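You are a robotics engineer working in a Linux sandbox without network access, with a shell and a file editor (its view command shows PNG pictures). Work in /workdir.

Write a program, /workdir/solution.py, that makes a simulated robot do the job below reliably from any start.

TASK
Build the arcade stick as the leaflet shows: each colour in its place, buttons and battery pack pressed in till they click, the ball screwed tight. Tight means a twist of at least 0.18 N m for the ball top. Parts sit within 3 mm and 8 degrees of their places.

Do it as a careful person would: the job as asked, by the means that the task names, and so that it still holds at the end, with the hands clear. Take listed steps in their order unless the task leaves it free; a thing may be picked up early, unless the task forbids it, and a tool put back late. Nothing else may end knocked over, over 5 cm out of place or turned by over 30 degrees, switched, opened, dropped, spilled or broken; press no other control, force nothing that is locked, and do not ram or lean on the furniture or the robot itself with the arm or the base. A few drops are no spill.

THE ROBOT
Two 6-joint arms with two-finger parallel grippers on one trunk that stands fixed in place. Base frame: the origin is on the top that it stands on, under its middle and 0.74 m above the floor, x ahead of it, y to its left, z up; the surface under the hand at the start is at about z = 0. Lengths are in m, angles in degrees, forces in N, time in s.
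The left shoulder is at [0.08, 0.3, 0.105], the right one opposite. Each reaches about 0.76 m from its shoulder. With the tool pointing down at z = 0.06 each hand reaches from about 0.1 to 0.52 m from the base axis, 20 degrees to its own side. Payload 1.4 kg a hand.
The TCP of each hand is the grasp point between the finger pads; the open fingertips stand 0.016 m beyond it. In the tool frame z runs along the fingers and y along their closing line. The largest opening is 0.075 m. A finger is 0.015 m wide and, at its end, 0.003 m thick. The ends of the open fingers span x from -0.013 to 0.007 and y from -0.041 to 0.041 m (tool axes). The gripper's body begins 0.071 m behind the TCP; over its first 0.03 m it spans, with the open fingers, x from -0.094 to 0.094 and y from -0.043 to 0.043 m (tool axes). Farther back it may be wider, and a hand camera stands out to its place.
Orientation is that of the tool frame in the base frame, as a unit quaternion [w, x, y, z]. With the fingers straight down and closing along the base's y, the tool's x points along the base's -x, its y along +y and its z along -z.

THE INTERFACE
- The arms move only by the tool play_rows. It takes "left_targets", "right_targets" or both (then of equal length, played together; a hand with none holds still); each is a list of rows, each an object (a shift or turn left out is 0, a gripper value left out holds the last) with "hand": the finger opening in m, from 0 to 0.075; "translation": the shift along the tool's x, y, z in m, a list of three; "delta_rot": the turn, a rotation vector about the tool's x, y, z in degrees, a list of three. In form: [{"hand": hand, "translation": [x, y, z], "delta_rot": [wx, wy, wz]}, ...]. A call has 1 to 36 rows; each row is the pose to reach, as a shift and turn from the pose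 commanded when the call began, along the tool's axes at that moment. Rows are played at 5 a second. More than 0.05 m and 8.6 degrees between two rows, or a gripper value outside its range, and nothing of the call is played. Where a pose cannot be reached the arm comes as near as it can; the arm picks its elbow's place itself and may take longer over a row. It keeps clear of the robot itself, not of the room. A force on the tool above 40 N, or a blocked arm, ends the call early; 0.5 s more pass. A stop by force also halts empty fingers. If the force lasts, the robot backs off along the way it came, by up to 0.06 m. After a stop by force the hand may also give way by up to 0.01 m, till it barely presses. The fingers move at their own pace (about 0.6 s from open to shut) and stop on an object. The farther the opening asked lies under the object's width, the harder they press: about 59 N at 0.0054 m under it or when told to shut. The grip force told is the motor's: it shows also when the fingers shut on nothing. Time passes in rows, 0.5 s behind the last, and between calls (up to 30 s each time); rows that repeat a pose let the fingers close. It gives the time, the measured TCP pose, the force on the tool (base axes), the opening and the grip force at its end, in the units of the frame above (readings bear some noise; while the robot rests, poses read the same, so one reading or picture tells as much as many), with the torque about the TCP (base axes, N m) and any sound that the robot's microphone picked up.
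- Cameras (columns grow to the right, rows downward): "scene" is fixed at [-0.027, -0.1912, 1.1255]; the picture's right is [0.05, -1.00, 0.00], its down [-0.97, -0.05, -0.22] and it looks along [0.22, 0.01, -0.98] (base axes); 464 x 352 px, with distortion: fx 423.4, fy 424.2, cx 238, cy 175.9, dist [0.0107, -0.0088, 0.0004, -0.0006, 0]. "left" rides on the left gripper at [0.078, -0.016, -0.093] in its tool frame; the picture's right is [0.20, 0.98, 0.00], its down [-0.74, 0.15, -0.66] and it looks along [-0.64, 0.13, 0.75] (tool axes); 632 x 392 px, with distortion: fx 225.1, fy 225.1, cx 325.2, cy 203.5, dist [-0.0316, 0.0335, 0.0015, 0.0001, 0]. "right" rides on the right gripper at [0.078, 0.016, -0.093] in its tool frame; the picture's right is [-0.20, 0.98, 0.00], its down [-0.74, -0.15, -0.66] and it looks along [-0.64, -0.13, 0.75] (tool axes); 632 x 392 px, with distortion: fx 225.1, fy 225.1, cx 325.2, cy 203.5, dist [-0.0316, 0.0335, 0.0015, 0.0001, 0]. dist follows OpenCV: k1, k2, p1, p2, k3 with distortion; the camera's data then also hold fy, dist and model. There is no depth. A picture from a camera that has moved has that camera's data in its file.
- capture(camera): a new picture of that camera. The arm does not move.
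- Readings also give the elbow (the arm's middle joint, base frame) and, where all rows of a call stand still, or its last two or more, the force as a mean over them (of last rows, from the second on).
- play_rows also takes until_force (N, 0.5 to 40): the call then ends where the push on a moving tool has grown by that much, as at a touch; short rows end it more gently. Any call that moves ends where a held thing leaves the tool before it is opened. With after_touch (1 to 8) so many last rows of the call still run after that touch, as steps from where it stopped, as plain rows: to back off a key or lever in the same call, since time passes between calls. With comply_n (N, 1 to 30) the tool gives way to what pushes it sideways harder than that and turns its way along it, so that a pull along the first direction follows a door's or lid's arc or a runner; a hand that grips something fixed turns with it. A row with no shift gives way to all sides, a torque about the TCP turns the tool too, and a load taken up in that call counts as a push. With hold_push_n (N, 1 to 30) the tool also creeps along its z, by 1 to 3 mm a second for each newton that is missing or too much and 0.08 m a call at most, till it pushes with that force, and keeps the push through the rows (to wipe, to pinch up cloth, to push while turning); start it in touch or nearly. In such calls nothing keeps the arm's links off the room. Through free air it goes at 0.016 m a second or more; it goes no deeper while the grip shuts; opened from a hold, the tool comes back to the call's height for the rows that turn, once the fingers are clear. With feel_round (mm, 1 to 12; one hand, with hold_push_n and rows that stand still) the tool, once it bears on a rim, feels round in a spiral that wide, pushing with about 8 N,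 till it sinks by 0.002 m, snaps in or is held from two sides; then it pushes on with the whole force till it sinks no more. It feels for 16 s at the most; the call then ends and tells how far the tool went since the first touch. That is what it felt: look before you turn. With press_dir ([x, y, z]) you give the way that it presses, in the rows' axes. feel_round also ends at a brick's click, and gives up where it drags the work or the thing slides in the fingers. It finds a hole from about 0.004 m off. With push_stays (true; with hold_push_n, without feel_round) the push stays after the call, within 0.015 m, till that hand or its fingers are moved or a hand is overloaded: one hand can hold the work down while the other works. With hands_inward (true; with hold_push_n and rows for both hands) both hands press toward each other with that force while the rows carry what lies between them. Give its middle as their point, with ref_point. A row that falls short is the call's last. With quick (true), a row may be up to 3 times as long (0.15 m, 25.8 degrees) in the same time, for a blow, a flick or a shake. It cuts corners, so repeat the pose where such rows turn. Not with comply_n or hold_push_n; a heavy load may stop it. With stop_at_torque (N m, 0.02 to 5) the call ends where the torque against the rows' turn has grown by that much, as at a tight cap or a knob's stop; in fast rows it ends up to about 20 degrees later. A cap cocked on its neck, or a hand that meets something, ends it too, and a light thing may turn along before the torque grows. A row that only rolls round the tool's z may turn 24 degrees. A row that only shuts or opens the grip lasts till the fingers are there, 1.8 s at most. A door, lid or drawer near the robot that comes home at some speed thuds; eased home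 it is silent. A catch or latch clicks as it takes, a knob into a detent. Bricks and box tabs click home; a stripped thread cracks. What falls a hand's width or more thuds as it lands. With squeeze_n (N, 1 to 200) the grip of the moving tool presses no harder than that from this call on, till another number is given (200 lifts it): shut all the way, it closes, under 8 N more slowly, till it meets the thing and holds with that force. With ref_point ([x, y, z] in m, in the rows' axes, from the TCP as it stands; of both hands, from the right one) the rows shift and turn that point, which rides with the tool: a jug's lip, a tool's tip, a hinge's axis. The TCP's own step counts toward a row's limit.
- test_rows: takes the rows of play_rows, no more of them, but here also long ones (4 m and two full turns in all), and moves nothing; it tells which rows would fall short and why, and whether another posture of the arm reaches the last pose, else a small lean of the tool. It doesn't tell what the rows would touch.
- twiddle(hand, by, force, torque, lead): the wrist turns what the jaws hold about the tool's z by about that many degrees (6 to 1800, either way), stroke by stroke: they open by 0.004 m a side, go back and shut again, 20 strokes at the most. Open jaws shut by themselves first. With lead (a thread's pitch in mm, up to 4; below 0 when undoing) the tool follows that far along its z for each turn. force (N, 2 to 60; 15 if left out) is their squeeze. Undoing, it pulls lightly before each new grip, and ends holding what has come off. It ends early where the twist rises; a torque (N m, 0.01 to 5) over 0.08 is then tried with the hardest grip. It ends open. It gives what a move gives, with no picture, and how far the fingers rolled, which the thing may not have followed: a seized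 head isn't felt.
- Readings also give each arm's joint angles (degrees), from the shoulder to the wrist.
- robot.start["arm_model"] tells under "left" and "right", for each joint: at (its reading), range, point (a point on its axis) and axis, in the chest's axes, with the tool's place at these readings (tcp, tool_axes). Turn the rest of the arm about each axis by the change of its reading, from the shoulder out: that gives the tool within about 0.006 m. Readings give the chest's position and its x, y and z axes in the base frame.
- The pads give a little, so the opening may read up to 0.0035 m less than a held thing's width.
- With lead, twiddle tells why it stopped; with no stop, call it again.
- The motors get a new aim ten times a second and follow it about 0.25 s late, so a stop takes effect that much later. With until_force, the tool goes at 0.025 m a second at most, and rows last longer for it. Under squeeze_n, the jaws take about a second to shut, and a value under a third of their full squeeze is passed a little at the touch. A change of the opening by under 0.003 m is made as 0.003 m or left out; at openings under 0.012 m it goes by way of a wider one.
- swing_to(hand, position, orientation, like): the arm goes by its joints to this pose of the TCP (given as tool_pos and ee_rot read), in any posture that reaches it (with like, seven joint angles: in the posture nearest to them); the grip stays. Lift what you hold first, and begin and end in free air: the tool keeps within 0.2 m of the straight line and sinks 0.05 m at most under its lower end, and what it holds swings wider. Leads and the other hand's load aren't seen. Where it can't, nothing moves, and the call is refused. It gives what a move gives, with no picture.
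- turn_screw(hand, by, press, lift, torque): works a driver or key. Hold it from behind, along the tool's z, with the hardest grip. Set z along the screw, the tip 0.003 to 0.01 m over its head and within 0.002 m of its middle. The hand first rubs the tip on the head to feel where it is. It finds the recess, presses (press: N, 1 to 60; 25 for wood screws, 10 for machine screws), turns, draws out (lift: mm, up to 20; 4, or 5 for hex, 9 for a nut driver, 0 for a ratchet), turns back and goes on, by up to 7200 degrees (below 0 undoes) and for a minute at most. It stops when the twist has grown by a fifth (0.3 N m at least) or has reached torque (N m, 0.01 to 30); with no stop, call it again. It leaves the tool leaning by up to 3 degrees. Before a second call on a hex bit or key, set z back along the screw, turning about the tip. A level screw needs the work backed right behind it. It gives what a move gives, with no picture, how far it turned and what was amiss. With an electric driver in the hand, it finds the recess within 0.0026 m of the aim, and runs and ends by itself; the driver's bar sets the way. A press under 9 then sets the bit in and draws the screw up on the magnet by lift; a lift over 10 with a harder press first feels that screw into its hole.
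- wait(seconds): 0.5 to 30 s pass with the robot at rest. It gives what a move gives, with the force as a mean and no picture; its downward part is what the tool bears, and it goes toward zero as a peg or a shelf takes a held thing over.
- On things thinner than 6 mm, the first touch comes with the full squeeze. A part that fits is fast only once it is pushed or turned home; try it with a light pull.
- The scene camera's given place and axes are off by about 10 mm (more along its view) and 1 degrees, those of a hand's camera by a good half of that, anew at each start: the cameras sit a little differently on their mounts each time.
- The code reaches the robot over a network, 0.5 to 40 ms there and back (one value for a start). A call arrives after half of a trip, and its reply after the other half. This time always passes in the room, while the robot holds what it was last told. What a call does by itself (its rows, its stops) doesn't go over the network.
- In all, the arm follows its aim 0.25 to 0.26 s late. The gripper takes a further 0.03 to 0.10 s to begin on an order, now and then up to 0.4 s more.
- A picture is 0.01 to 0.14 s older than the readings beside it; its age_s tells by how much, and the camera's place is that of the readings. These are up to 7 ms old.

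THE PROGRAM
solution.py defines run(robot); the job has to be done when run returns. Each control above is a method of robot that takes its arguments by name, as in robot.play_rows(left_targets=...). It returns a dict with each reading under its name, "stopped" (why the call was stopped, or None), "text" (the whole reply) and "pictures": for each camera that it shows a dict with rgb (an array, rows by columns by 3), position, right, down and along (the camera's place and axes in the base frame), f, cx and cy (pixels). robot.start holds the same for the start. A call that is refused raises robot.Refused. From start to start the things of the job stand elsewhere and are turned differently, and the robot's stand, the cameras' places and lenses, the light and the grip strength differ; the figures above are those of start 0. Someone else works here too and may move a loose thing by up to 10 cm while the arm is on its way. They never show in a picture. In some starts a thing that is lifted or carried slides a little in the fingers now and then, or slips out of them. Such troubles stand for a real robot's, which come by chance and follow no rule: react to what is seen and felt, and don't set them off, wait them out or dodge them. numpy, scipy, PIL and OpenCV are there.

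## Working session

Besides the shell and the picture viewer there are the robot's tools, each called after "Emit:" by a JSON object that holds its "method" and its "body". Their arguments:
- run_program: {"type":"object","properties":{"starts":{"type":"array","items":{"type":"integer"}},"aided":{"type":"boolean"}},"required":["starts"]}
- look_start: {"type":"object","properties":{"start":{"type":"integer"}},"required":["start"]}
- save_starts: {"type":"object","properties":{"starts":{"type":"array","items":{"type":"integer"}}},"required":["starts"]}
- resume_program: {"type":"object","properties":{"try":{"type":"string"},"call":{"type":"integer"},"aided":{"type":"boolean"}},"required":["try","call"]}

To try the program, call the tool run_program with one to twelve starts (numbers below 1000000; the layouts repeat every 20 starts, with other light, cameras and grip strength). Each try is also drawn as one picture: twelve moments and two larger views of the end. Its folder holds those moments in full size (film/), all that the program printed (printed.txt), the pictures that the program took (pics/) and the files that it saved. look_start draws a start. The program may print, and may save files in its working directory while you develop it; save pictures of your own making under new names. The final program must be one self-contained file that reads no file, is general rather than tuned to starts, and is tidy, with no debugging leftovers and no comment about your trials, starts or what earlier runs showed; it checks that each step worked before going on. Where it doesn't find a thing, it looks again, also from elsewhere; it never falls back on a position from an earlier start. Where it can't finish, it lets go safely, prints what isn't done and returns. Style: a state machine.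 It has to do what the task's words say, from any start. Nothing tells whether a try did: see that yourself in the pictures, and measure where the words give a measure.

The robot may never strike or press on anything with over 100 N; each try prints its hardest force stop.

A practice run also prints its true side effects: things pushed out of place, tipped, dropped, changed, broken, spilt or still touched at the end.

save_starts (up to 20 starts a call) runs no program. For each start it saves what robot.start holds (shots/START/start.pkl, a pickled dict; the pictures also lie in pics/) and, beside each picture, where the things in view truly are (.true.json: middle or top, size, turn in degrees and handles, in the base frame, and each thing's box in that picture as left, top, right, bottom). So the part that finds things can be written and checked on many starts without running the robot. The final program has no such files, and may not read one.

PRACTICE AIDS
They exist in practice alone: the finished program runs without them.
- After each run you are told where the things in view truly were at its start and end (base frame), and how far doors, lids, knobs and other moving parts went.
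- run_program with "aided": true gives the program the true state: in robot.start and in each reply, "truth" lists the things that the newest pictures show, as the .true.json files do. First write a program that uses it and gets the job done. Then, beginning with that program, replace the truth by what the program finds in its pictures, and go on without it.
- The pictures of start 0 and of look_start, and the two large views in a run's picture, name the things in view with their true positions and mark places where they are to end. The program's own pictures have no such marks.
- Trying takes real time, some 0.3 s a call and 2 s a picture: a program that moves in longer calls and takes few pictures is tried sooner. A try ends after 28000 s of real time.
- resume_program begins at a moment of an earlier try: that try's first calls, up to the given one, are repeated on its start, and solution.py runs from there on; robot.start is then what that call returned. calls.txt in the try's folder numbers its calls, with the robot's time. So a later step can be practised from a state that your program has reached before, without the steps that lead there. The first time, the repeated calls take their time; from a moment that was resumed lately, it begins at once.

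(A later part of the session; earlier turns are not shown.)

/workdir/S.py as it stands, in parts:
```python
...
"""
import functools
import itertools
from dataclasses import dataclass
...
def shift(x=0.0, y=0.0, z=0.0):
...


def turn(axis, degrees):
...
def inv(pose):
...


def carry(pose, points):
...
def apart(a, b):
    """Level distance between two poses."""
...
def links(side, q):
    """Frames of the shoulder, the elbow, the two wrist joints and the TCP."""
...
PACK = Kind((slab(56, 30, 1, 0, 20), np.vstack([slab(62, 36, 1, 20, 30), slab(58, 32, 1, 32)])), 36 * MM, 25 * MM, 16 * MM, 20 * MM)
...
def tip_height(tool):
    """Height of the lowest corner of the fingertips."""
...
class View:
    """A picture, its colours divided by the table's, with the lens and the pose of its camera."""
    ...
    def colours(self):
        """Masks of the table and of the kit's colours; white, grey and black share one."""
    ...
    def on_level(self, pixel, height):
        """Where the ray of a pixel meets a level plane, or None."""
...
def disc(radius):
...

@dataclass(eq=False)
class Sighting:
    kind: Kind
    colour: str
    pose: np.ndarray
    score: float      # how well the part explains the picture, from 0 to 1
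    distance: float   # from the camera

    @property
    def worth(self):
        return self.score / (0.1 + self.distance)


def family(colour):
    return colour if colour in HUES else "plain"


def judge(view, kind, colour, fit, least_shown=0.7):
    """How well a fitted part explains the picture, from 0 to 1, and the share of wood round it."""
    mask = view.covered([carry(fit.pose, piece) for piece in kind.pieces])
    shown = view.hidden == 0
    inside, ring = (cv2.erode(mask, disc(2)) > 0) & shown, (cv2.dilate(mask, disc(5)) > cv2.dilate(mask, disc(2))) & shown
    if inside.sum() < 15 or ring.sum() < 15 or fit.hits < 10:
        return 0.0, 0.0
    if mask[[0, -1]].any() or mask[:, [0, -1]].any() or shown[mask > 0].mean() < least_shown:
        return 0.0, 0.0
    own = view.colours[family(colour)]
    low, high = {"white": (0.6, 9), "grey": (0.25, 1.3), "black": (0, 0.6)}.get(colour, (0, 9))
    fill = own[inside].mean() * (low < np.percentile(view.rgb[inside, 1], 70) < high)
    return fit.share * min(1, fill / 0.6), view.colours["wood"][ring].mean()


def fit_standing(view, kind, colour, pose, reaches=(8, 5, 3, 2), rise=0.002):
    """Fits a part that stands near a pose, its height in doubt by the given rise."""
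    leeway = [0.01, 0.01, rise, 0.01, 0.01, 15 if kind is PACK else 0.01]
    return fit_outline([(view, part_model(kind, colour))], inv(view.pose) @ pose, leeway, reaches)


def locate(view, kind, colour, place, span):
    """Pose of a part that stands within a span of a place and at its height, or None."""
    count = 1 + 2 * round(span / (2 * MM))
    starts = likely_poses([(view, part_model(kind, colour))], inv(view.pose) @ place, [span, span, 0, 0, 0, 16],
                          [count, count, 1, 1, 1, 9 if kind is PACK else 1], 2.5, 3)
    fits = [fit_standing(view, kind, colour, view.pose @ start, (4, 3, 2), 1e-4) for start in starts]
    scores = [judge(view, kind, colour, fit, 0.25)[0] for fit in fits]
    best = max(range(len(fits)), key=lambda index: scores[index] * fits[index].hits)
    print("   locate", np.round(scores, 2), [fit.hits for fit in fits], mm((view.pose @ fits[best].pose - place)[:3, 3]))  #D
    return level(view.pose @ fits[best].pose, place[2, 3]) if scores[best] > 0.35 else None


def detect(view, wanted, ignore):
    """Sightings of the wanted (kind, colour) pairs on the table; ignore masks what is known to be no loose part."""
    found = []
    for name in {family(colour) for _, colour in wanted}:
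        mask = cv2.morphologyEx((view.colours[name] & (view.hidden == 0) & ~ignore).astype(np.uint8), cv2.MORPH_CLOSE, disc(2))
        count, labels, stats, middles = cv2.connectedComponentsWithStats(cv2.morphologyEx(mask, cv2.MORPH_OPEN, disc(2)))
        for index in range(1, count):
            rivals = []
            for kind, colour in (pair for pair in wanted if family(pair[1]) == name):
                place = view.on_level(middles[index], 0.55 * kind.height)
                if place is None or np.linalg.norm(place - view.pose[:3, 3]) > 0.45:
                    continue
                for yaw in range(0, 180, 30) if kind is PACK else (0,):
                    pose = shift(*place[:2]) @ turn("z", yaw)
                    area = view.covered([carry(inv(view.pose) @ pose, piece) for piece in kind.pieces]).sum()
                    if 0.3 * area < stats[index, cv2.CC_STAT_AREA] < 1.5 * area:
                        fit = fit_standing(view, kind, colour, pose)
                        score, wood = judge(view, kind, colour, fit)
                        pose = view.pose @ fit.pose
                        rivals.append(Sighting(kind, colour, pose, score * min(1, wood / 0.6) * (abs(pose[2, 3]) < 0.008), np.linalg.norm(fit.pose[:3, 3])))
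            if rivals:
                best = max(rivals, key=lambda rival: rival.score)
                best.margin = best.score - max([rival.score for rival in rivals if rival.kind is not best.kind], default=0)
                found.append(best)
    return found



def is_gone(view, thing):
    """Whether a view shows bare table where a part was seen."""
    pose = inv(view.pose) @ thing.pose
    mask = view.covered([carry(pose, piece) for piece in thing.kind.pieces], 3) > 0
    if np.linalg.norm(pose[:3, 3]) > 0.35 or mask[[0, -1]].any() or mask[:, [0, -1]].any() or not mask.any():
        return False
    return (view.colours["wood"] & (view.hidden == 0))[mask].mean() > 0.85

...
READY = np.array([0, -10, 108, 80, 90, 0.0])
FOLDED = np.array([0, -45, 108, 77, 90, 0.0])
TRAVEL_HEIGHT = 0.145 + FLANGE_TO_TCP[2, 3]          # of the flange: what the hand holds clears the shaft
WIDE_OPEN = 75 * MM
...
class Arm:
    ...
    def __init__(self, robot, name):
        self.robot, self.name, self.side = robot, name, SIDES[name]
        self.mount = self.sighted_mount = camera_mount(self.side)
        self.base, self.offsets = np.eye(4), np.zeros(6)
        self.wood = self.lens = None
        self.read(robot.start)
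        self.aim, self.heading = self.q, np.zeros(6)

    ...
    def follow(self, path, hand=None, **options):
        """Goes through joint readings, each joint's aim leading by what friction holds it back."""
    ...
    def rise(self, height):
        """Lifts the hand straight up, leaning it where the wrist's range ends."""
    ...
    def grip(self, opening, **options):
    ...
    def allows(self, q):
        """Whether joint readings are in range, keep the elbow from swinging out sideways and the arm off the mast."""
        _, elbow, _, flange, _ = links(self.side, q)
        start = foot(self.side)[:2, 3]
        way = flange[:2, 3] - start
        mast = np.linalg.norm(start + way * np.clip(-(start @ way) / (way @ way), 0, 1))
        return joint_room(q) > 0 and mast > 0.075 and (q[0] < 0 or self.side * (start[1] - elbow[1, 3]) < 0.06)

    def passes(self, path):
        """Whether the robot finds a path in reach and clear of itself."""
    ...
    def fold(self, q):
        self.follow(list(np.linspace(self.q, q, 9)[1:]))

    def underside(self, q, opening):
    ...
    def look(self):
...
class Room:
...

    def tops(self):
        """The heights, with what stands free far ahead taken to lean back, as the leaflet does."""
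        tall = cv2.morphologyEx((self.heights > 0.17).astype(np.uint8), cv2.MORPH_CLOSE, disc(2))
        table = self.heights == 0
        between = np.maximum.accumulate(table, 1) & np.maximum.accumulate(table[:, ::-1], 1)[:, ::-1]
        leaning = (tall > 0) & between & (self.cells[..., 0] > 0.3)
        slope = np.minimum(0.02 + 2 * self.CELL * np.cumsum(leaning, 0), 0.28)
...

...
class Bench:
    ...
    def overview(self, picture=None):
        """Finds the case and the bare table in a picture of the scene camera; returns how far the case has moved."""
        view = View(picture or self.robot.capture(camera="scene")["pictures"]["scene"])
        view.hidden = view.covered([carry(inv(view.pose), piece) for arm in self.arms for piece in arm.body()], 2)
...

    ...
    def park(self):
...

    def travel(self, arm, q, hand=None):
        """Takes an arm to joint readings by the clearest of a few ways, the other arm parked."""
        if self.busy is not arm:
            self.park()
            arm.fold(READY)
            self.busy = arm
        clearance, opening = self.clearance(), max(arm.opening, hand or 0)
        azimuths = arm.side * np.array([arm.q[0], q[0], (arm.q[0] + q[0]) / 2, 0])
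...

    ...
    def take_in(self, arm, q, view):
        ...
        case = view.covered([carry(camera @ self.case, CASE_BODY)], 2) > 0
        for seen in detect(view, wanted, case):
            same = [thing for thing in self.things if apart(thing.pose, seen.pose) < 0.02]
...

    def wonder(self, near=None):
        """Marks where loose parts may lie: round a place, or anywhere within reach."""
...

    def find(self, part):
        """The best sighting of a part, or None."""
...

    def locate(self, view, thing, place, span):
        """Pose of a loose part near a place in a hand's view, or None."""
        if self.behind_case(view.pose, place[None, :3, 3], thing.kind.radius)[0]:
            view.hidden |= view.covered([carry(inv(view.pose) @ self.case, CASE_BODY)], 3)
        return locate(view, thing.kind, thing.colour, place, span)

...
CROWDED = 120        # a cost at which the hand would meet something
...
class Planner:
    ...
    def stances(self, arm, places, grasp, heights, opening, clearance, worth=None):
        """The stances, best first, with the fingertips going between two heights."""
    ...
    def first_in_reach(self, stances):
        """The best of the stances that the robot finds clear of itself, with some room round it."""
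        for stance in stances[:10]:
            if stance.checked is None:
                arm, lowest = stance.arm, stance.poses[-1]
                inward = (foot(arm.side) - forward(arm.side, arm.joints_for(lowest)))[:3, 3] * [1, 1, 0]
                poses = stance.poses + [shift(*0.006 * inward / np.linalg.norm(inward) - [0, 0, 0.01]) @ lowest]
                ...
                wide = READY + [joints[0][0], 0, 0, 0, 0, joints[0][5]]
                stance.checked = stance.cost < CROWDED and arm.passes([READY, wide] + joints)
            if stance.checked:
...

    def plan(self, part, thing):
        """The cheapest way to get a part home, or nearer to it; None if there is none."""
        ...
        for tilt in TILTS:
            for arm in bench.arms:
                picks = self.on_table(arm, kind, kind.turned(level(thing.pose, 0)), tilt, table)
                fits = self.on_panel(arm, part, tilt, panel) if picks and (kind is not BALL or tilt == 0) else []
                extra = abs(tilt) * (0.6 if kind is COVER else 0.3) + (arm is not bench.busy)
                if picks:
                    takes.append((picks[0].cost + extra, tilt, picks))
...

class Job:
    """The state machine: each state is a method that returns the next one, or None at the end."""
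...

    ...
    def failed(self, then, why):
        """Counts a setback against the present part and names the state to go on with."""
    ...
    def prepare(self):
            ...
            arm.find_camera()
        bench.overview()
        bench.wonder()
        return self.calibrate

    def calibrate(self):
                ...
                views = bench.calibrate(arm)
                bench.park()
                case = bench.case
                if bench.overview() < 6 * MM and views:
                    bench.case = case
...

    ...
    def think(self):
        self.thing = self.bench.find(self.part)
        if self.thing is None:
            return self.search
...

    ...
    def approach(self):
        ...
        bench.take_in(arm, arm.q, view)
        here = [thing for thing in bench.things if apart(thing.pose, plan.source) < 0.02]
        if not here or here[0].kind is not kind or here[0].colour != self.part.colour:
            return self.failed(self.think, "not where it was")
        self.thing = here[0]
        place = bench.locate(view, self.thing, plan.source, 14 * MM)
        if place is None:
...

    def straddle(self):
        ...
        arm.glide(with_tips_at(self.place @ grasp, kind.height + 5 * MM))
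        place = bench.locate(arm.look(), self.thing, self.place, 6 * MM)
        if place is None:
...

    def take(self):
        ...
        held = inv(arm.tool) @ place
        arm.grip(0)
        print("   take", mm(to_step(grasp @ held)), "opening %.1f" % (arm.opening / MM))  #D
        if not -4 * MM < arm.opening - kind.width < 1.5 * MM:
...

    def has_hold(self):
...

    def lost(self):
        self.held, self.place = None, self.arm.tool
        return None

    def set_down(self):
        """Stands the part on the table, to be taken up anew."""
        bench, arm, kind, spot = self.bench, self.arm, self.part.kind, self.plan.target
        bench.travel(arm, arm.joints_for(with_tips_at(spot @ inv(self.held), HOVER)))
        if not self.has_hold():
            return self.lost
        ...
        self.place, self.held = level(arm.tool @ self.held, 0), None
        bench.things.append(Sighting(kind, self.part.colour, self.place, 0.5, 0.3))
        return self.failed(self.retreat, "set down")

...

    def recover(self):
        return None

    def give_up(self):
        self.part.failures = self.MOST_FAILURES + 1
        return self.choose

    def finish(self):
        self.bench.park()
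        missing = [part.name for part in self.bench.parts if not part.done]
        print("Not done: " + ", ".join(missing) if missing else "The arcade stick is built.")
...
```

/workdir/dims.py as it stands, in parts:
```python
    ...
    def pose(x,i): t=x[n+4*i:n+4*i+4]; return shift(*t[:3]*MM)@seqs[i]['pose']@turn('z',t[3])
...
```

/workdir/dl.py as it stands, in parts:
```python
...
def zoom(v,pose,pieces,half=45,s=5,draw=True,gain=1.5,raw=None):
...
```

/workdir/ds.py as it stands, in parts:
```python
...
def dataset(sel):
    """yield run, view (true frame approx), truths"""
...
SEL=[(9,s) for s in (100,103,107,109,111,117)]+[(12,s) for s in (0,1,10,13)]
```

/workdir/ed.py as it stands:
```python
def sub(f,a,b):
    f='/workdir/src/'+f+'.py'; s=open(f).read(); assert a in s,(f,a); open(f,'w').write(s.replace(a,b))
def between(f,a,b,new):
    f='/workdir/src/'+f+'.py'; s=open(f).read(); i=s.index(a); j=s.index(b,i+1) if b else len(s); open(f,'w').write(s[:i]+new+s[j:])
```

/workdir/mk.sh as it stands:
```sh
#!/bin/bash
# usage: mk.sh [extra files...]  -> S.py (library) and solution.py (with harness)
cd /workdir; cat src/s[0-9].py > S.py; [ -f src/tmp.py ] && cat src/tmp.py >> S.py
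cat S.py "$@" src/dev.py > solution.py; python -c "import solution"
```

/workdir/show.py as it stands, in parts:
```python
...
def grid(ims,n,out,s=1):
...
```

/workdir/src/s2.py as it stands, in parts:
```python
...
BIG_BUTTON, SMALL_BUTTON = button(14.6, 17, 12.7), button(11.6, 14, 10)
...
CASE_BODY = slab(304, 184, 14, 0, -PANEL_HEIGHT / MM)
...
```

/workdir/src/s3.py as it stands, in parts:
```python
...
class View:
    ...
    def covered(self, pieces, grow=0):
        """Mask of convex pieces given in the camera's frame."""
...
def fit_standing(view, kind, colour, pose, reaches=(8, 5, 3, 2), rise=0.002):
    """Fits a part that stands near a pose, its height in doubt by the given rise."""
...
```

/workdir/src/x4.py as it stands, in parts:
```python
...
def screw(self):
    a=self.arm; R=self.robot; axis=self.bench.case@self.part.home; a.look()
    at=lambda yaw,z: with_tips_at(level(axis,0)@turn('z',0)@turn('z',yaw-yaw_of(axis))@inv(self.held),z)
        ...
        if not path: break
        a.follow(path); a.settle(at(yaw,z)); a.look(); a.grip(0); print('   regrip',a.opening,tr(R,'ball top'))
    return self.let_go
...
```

```bash
cd /workdir; cat > t.py <<'E'
from ds import *
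ims=[];seen=set()
for r,v,T in dataset(SEL):
    casem=v.covered([carry(inv(v.pose)@v.case,CASE_BODY)],2)>0
    for name,col,kind,p in T:
        if kind not in (BIG_BUTTON,SMALL_BUTTON): continue
        P=inv(v.pose)@p; d=np.linalg.norm(P[:3,3]); el=np.degrees(np.arcsin(v.pose[2,3]/d))
        if d>.22 or el>56 or P[2,3]<.03 or (r.st,col) in seen: continue
        m=v.covered([carry(P,q) for q in kind.pieces],1)>0
        if not m.any() or m[[0,-1]].any() or m[:,[0,-1]].any() or (casem|(v.hidden>0))[m].mean()>.05: continue
        f=fit_standing(v,kind,col,p); seen.add((r.st,col))
        ims.append((el,zoom(v,f.pose,kind.pieces,50,3,draw=False),zoom(v,f.pose,kind.pieces,50,3),round(f.share,2),col))
ims.sort(key=lambda a:a[0]); print([(round(i[0]),i[3],i[4]) for i in ims])
grid([x for i in ims[::2][:8] for x in i[1:3]],4,'v/a.png')
E
time python t.py
```

```text
[(41, 0.55, 'pink'), (43, 0.64, 'blue'), (49, 0.85, 'orange'), (49, 0.75, 'white'), (50, 0.86, 'green'), (50, 0.68, 'purple'), (52, 0.84, 'black'), (53, 0.82, 'black'), (53, 0.48, 'red'), (54, 0.63, 'black'), (54, 0.78, 'red'), (54, 0.66, 'white'), (54, 0.71, 'green'), (54, 0.66, 'pink'), (55, 0.78, 'orange'), (55, 0.67, 'blue'), (56, 0.8, 'red'), (56, 0.73, 'yellow')]
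real	0m7.181s
user	0m7.144s
sys	0m0.196s
```

View /workdir/v/a.png

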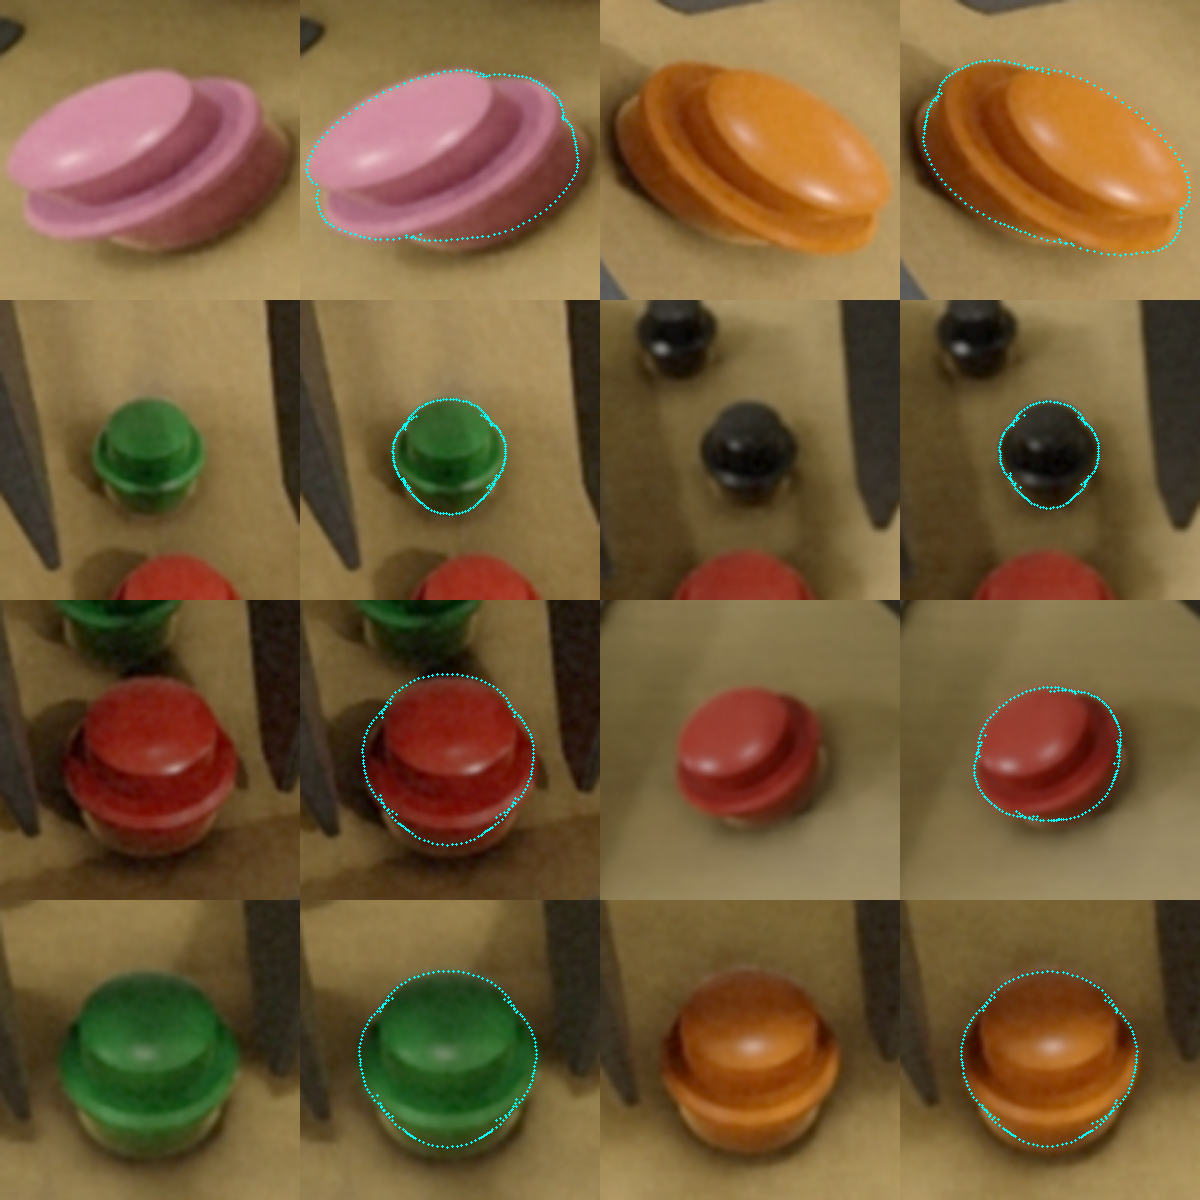

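```bash
cd /workdir; cat > e.py <<'E'
from ed import *
sub('s1','import functools\n','import collections\nimport functools\n')
between('s3','@dataclass(eq=False)\nclass Sighting','def family','''@dataclass(eq=False)
class Sighting:
    kind: Kind
    colour: str
    pose: np.ndarray
    score: float      # how well the part explains the picture, from 0 to 1
    eye: np.ndarray   # place of the camera

    @property
    def worth(self):
        return self.score / (0.1 + np.linalg.norm(self.eye - self.pose[:3, 3]))

    @property
    def vote(self):
        """Near views and those from the side tell shapes apart best."""
        way = self.eye - self.pose[:3, 3]
        return self.score * (way[:2] @ way[:2] + 0.05 * way[2] ** 2) / (way @ way) ** 2


class Thing:
    """A loose part, taken for what its sightings vote for."""

    def __init__(self, rivals):
        self.votes, self.sightings = collections.Counter(), {}
        self.add(rivals)

    def add(self, rivals):
        for seen in rivals:
            key = seen.kind, seen.colour
            self.votes[key] += seen.vote
            if seen.worth >= 0.9 * self.sightings.get(key, seen).worth:
                self.sightings[key] = seen
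        best = self.sightings[max(self.votes, key=self.votes.get)]
        self.kind, self.colour, self.pose, self.worth = best.kind, best.colour, best.pose, best.worth

    def likeness(self, part):
        return self.votes[part.kind, part.colour] / max(self.votes.values())


''')
between('s3','def detect(','def is_gone','''def detect(view, wanted, ignore):
    """For each blob on the table, sightings of the wanted (kind, colour) pairs that it may be, best first."""
    found = []
    for name in {family(colour) for _, colour in wanted}:
        mask = cv2.morphologyEx((view.colours[name] & (view.hidden == 0) & ~ignore).astype(np.uint8), cv2.MORPH_CLOSE, disc(2))
        count, _, stats, middles = cv2.connectedComponentsWithStats(cv2.morphologyEx(mask, cv2.MORPH_OPEN, disc(2)))
        for middle, area in zip(middles[1:], stats[1:, cv2.CC_STAT_AREA]):
            rivals = [explain(view, kind, colour, middle, area) for kind, colour in wanted if family(colour) == name]
            rivals = sorted(filter(None, rivals), key=lambda rival: -rival.score)
            if rivals and rivals[0].score > 0.45:
                found.append(rivals)
    return found


def explain(view, kind, colour, middle, area):
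    """The sighting of a part that best explains a blob, or None."""
    place = view.on_level(middle, 0.55 * kind.height)
    if place is None or np.linalg.norm(place - view.pose[:3, 3]) > 0.45:
        return None
    tries = []
    for yaw in range(0, 180, 30) if kind is PACK else (0,):
        pose = shift(*place[:2]) @ turn("z", yaw)
        if 0.3 < area / (1 + view.covered([carry(inv(view.pose) @ pose, piece) for piece in kind.pieces]).sum()) < 1.5:
            fit = fit_standing(view, kind, colour, pose)
            score, wood = judge(view, kind, colour, fit)
            pose = view.pose @ fit.pose
            tries.append(Sighting(kind, colour, pose, score * min(1, wood / 0.6) * (abs(pose[2, 3]) < 0.008), view.pose[:3, 3]))
    return max(tries, key=lambda seen: seen.score, default=None)


''')
between('s6','        for seen in detect(view','        known =','''        for rivals in detect(view, wanted, case):
            same = [thing for thing in self.things if apart(thing.pose, rivals[0].pose) < 0.02 and family(thing.colour) == family(rivals[0].colour)]
            if same:
                same[0].add(rivals)
            else:
                self.things.append(Thing(rivals))
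''')
between('s6','    def find(self','    def locate','''    def find(self, part, likeness=0.999):
        """The thing that is most like a part, or None."""
        return max((thing for thing in self.things if thing.likeness(part) >= likeness),
                   key=lambda thing: (thing.likeness(part), thing.worth), default=None)

''')
sub('s6','''    def locate(self, view, thing, place, span):''','''    def locate(self, view, part, place, span):''')
sub('s6','thing.kind.radius)[0]','part.kind.radius)[0]')
sub('s6','locate(view, thing.kind, thing.colour, place, span)','locate(view, part.kind, part.colour, place, span)')
sub('s8','self.thing, plan.source, 14','self.part, plan.source, 14')
sub('s8','self.thing, self.place,','self.part, self.place,')
sub('s8','self.thing = self.bench.find(self.part)\n','self.thing = self.bench.find(self.part, 0.8)\n')
sub('s8','''        here = [thing for thing in bench.things if apart(thing.pose, plan.source) < 0.02]
        if not here or here[0].kind is not kind or here[0].colour != self.part.colour:
            return self.failed(self.think, "not where it was")
        self.thing = here[0]
''','''        if self.thing not in bench.things or self.thing.likeness(self.part) < 1:
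            self.thing.votes[kind, self.part.colour] *= 0.7
            return self.failed(self.think, "not where it was")
''')
sub('s8','bench.things.append(Sighting(kind, self.part.colour, self.place, 0.5, 0.3))','bench.things.append(Thing([Sighting(kind, self.part.colour, self.place, 0.5, (arm.tool @ arm.mount)[:3, 3])]))')
# parking
sub('s4','''TRAVEL_HEIGHT =''','''RAISED = np.array([0, -20, 50, 40, 90, 0.0])
TRAVEL_HEIGHT =''')
sub('s4','''        self.wood = self.lens = None
''','''        self.wood = self.lens = None
        self.elbow_room = 0.06      # how far the elbow may swing out sideways
''')
sub('s4','''(q[0] < 0 or self.side * (start[1] - elbow[1, 3]) < 0.06)''','''(q[0] < 0 or self.side * (start[1] - elbow[1, 3]) < self.elbow_room)''')
sub('s4','''        self.follow(list(np.linspace(self.q, q, 9)[1:]))
''','''        if np.abs(self.q - q).max() > 3:
            self.follow(list(np.linspace(self.q, q, 9)[1:]))
''')
sub('s6','''        view = View(picture or''','''        if picture is None:
            self.park()
            for arm in self.arms:
                arm.fold(FOLDED)
        view = View(picture or''')
sub('s6','''            self.park()
            arm.fold(READY)
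            self.busy = arm
''','''            self.call_up(arm)
''')
sub('s6','''    def travel(self''','''    def call_up(self, arm):
        """Gets an arm ready, the other one raised out of its way."""
        self.park()
        self.arms[arm is self.arms[0]].fold(RAISED)
        arm.fold(READY)
        self.busy = arm

    def travel(self''')
sub('s7','''                inward =''','''                if arm is not self.bench.busy:
                    self.bench.call_up(arm)
                inward =''')
sub('s7','''arm.passes([READY, wide] + joints)''','''arm.passes([READY, wide] + joints)''')
sub('s7','''        for stance in stances[:10]:
            if stance.checked is None:''','''        for stance in stances[:10]:
            if stance.checked is None and stance.cost < CROWDED:''')
sub('s7','stance.checked = stance.cost < CROWDED and arm','stance.checked = arm')
sub('s8','''                bench.park()
                case = bench.case
''','''                case = bench.case
''')
sub('s8','''            bench.park()
            bench.overview()
''','''            bench.overview()
''')
sub('s8','''        bench.wonder()
        return self.calibrate''','''        for arm in bench.arms:
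            arm.elbow_room = max(arm.elbow_room, bench.room.breadth(arm.side) - 0.3 - 0.075)
        print("elbow room", [arm.elbow_room for arm in bench.arms])  #D
        bench.wonder()
        return self.calibrate''')
sub('s5','''    def tops(self):''','''    def breadth(self, side):
        """How far the bare table has been seen to reach to a side."""
        return np.percentile(-side * self.cells[self.heights == 0][:, 1], 99.5)

    def tops(self):''')
between('s8','    def lost(self)','    def set_down','''    def lost(self):
        arm = self.arm
        self.held, self.place = None, arm.tool
        arm.rise(max(0.11 - tip_height(arm.tool), 0.005))
        arm.look()  #D
        self.part.failures += 3
        return self.failed(self.search, "dropped")

''')
between('s8','    def recover(self)','    def give_up','''    def recover(self):
        """Backs out of a move that was stopped."""
        arm = self.bench.busy
        if self.held is not None and not self.has_hold():
            return self.lost
        if arm:
            arm.rise(max(0.11 - tip_height(arm.tool), 0.005))
        return self.think if self.held is None else self.set_down if self.plan.relay else self.bring

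''')
sub('s8','        arm.grip(0)\n        print("   take"','        arm.grip(0, squeeze_n=CARRYING_GRIP)\n        print("   take"')
sub('s8','''class Job:''','''CARRYING_GRIP = 20   # N


class Job:''')
sub('x4',"a.grip(0); print","a.grip(0,squeeze_n=200); print")
sub('x4',"a=self.arm;","self.arm.grip(0,squeeze_n=200); a=self.arm;")
E
python e.py; ./mk.sh src/x4.py; python - <<'E'
from S import *
np.set_printoptions(precision=3,suppress=True)
for q in (READY,FOLDED,RAISED): print([f[:3,3] for f in links(1,q)])
E
```

```text
[array([ 0.08 , -0.3  ,  0.105]), array([ 0.034, -0.3  ,  0.365]), array([ 0.285, -0.3  ,  0.39 ]), array([ 0.288, -0.3  ,  0.316]), array([ 0.25 , -0.3  ,  0.149])]
[array([ 0.08 , -0.3  ,  0.105]), array([-0.107, -0.3  ,  0.292]), array([ 0.084, -0.3  ,  0.456]), array([ 0.132, -0.3  ,  0.4  ]), array([ 0.205, -0.3  ,  0.244])]
[array([ 0.08 , -0.3  ,  0.105]), array([-0.01 , -0.3  ,  0.353]), array([ 0.06 , -0.3  ,  0.595]), array([ 0.13 , -0.3  ,  0.621]), array([ 0.301, -0.3  ,  0.636])]
```

```bash
cd /workdir; python - <<'E'
from show import *
import glob
ims=[cv2.imread(sorted(glob.glob(f'runs/012_start{s}/film/*'))[3])[...,::-1] for s in (0,1,13)]
print(ims[0].shape); grid(ims,3,'v/a.png',420/ims[0].shape[1])
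E
```

```text
(400, 640, 3)
```

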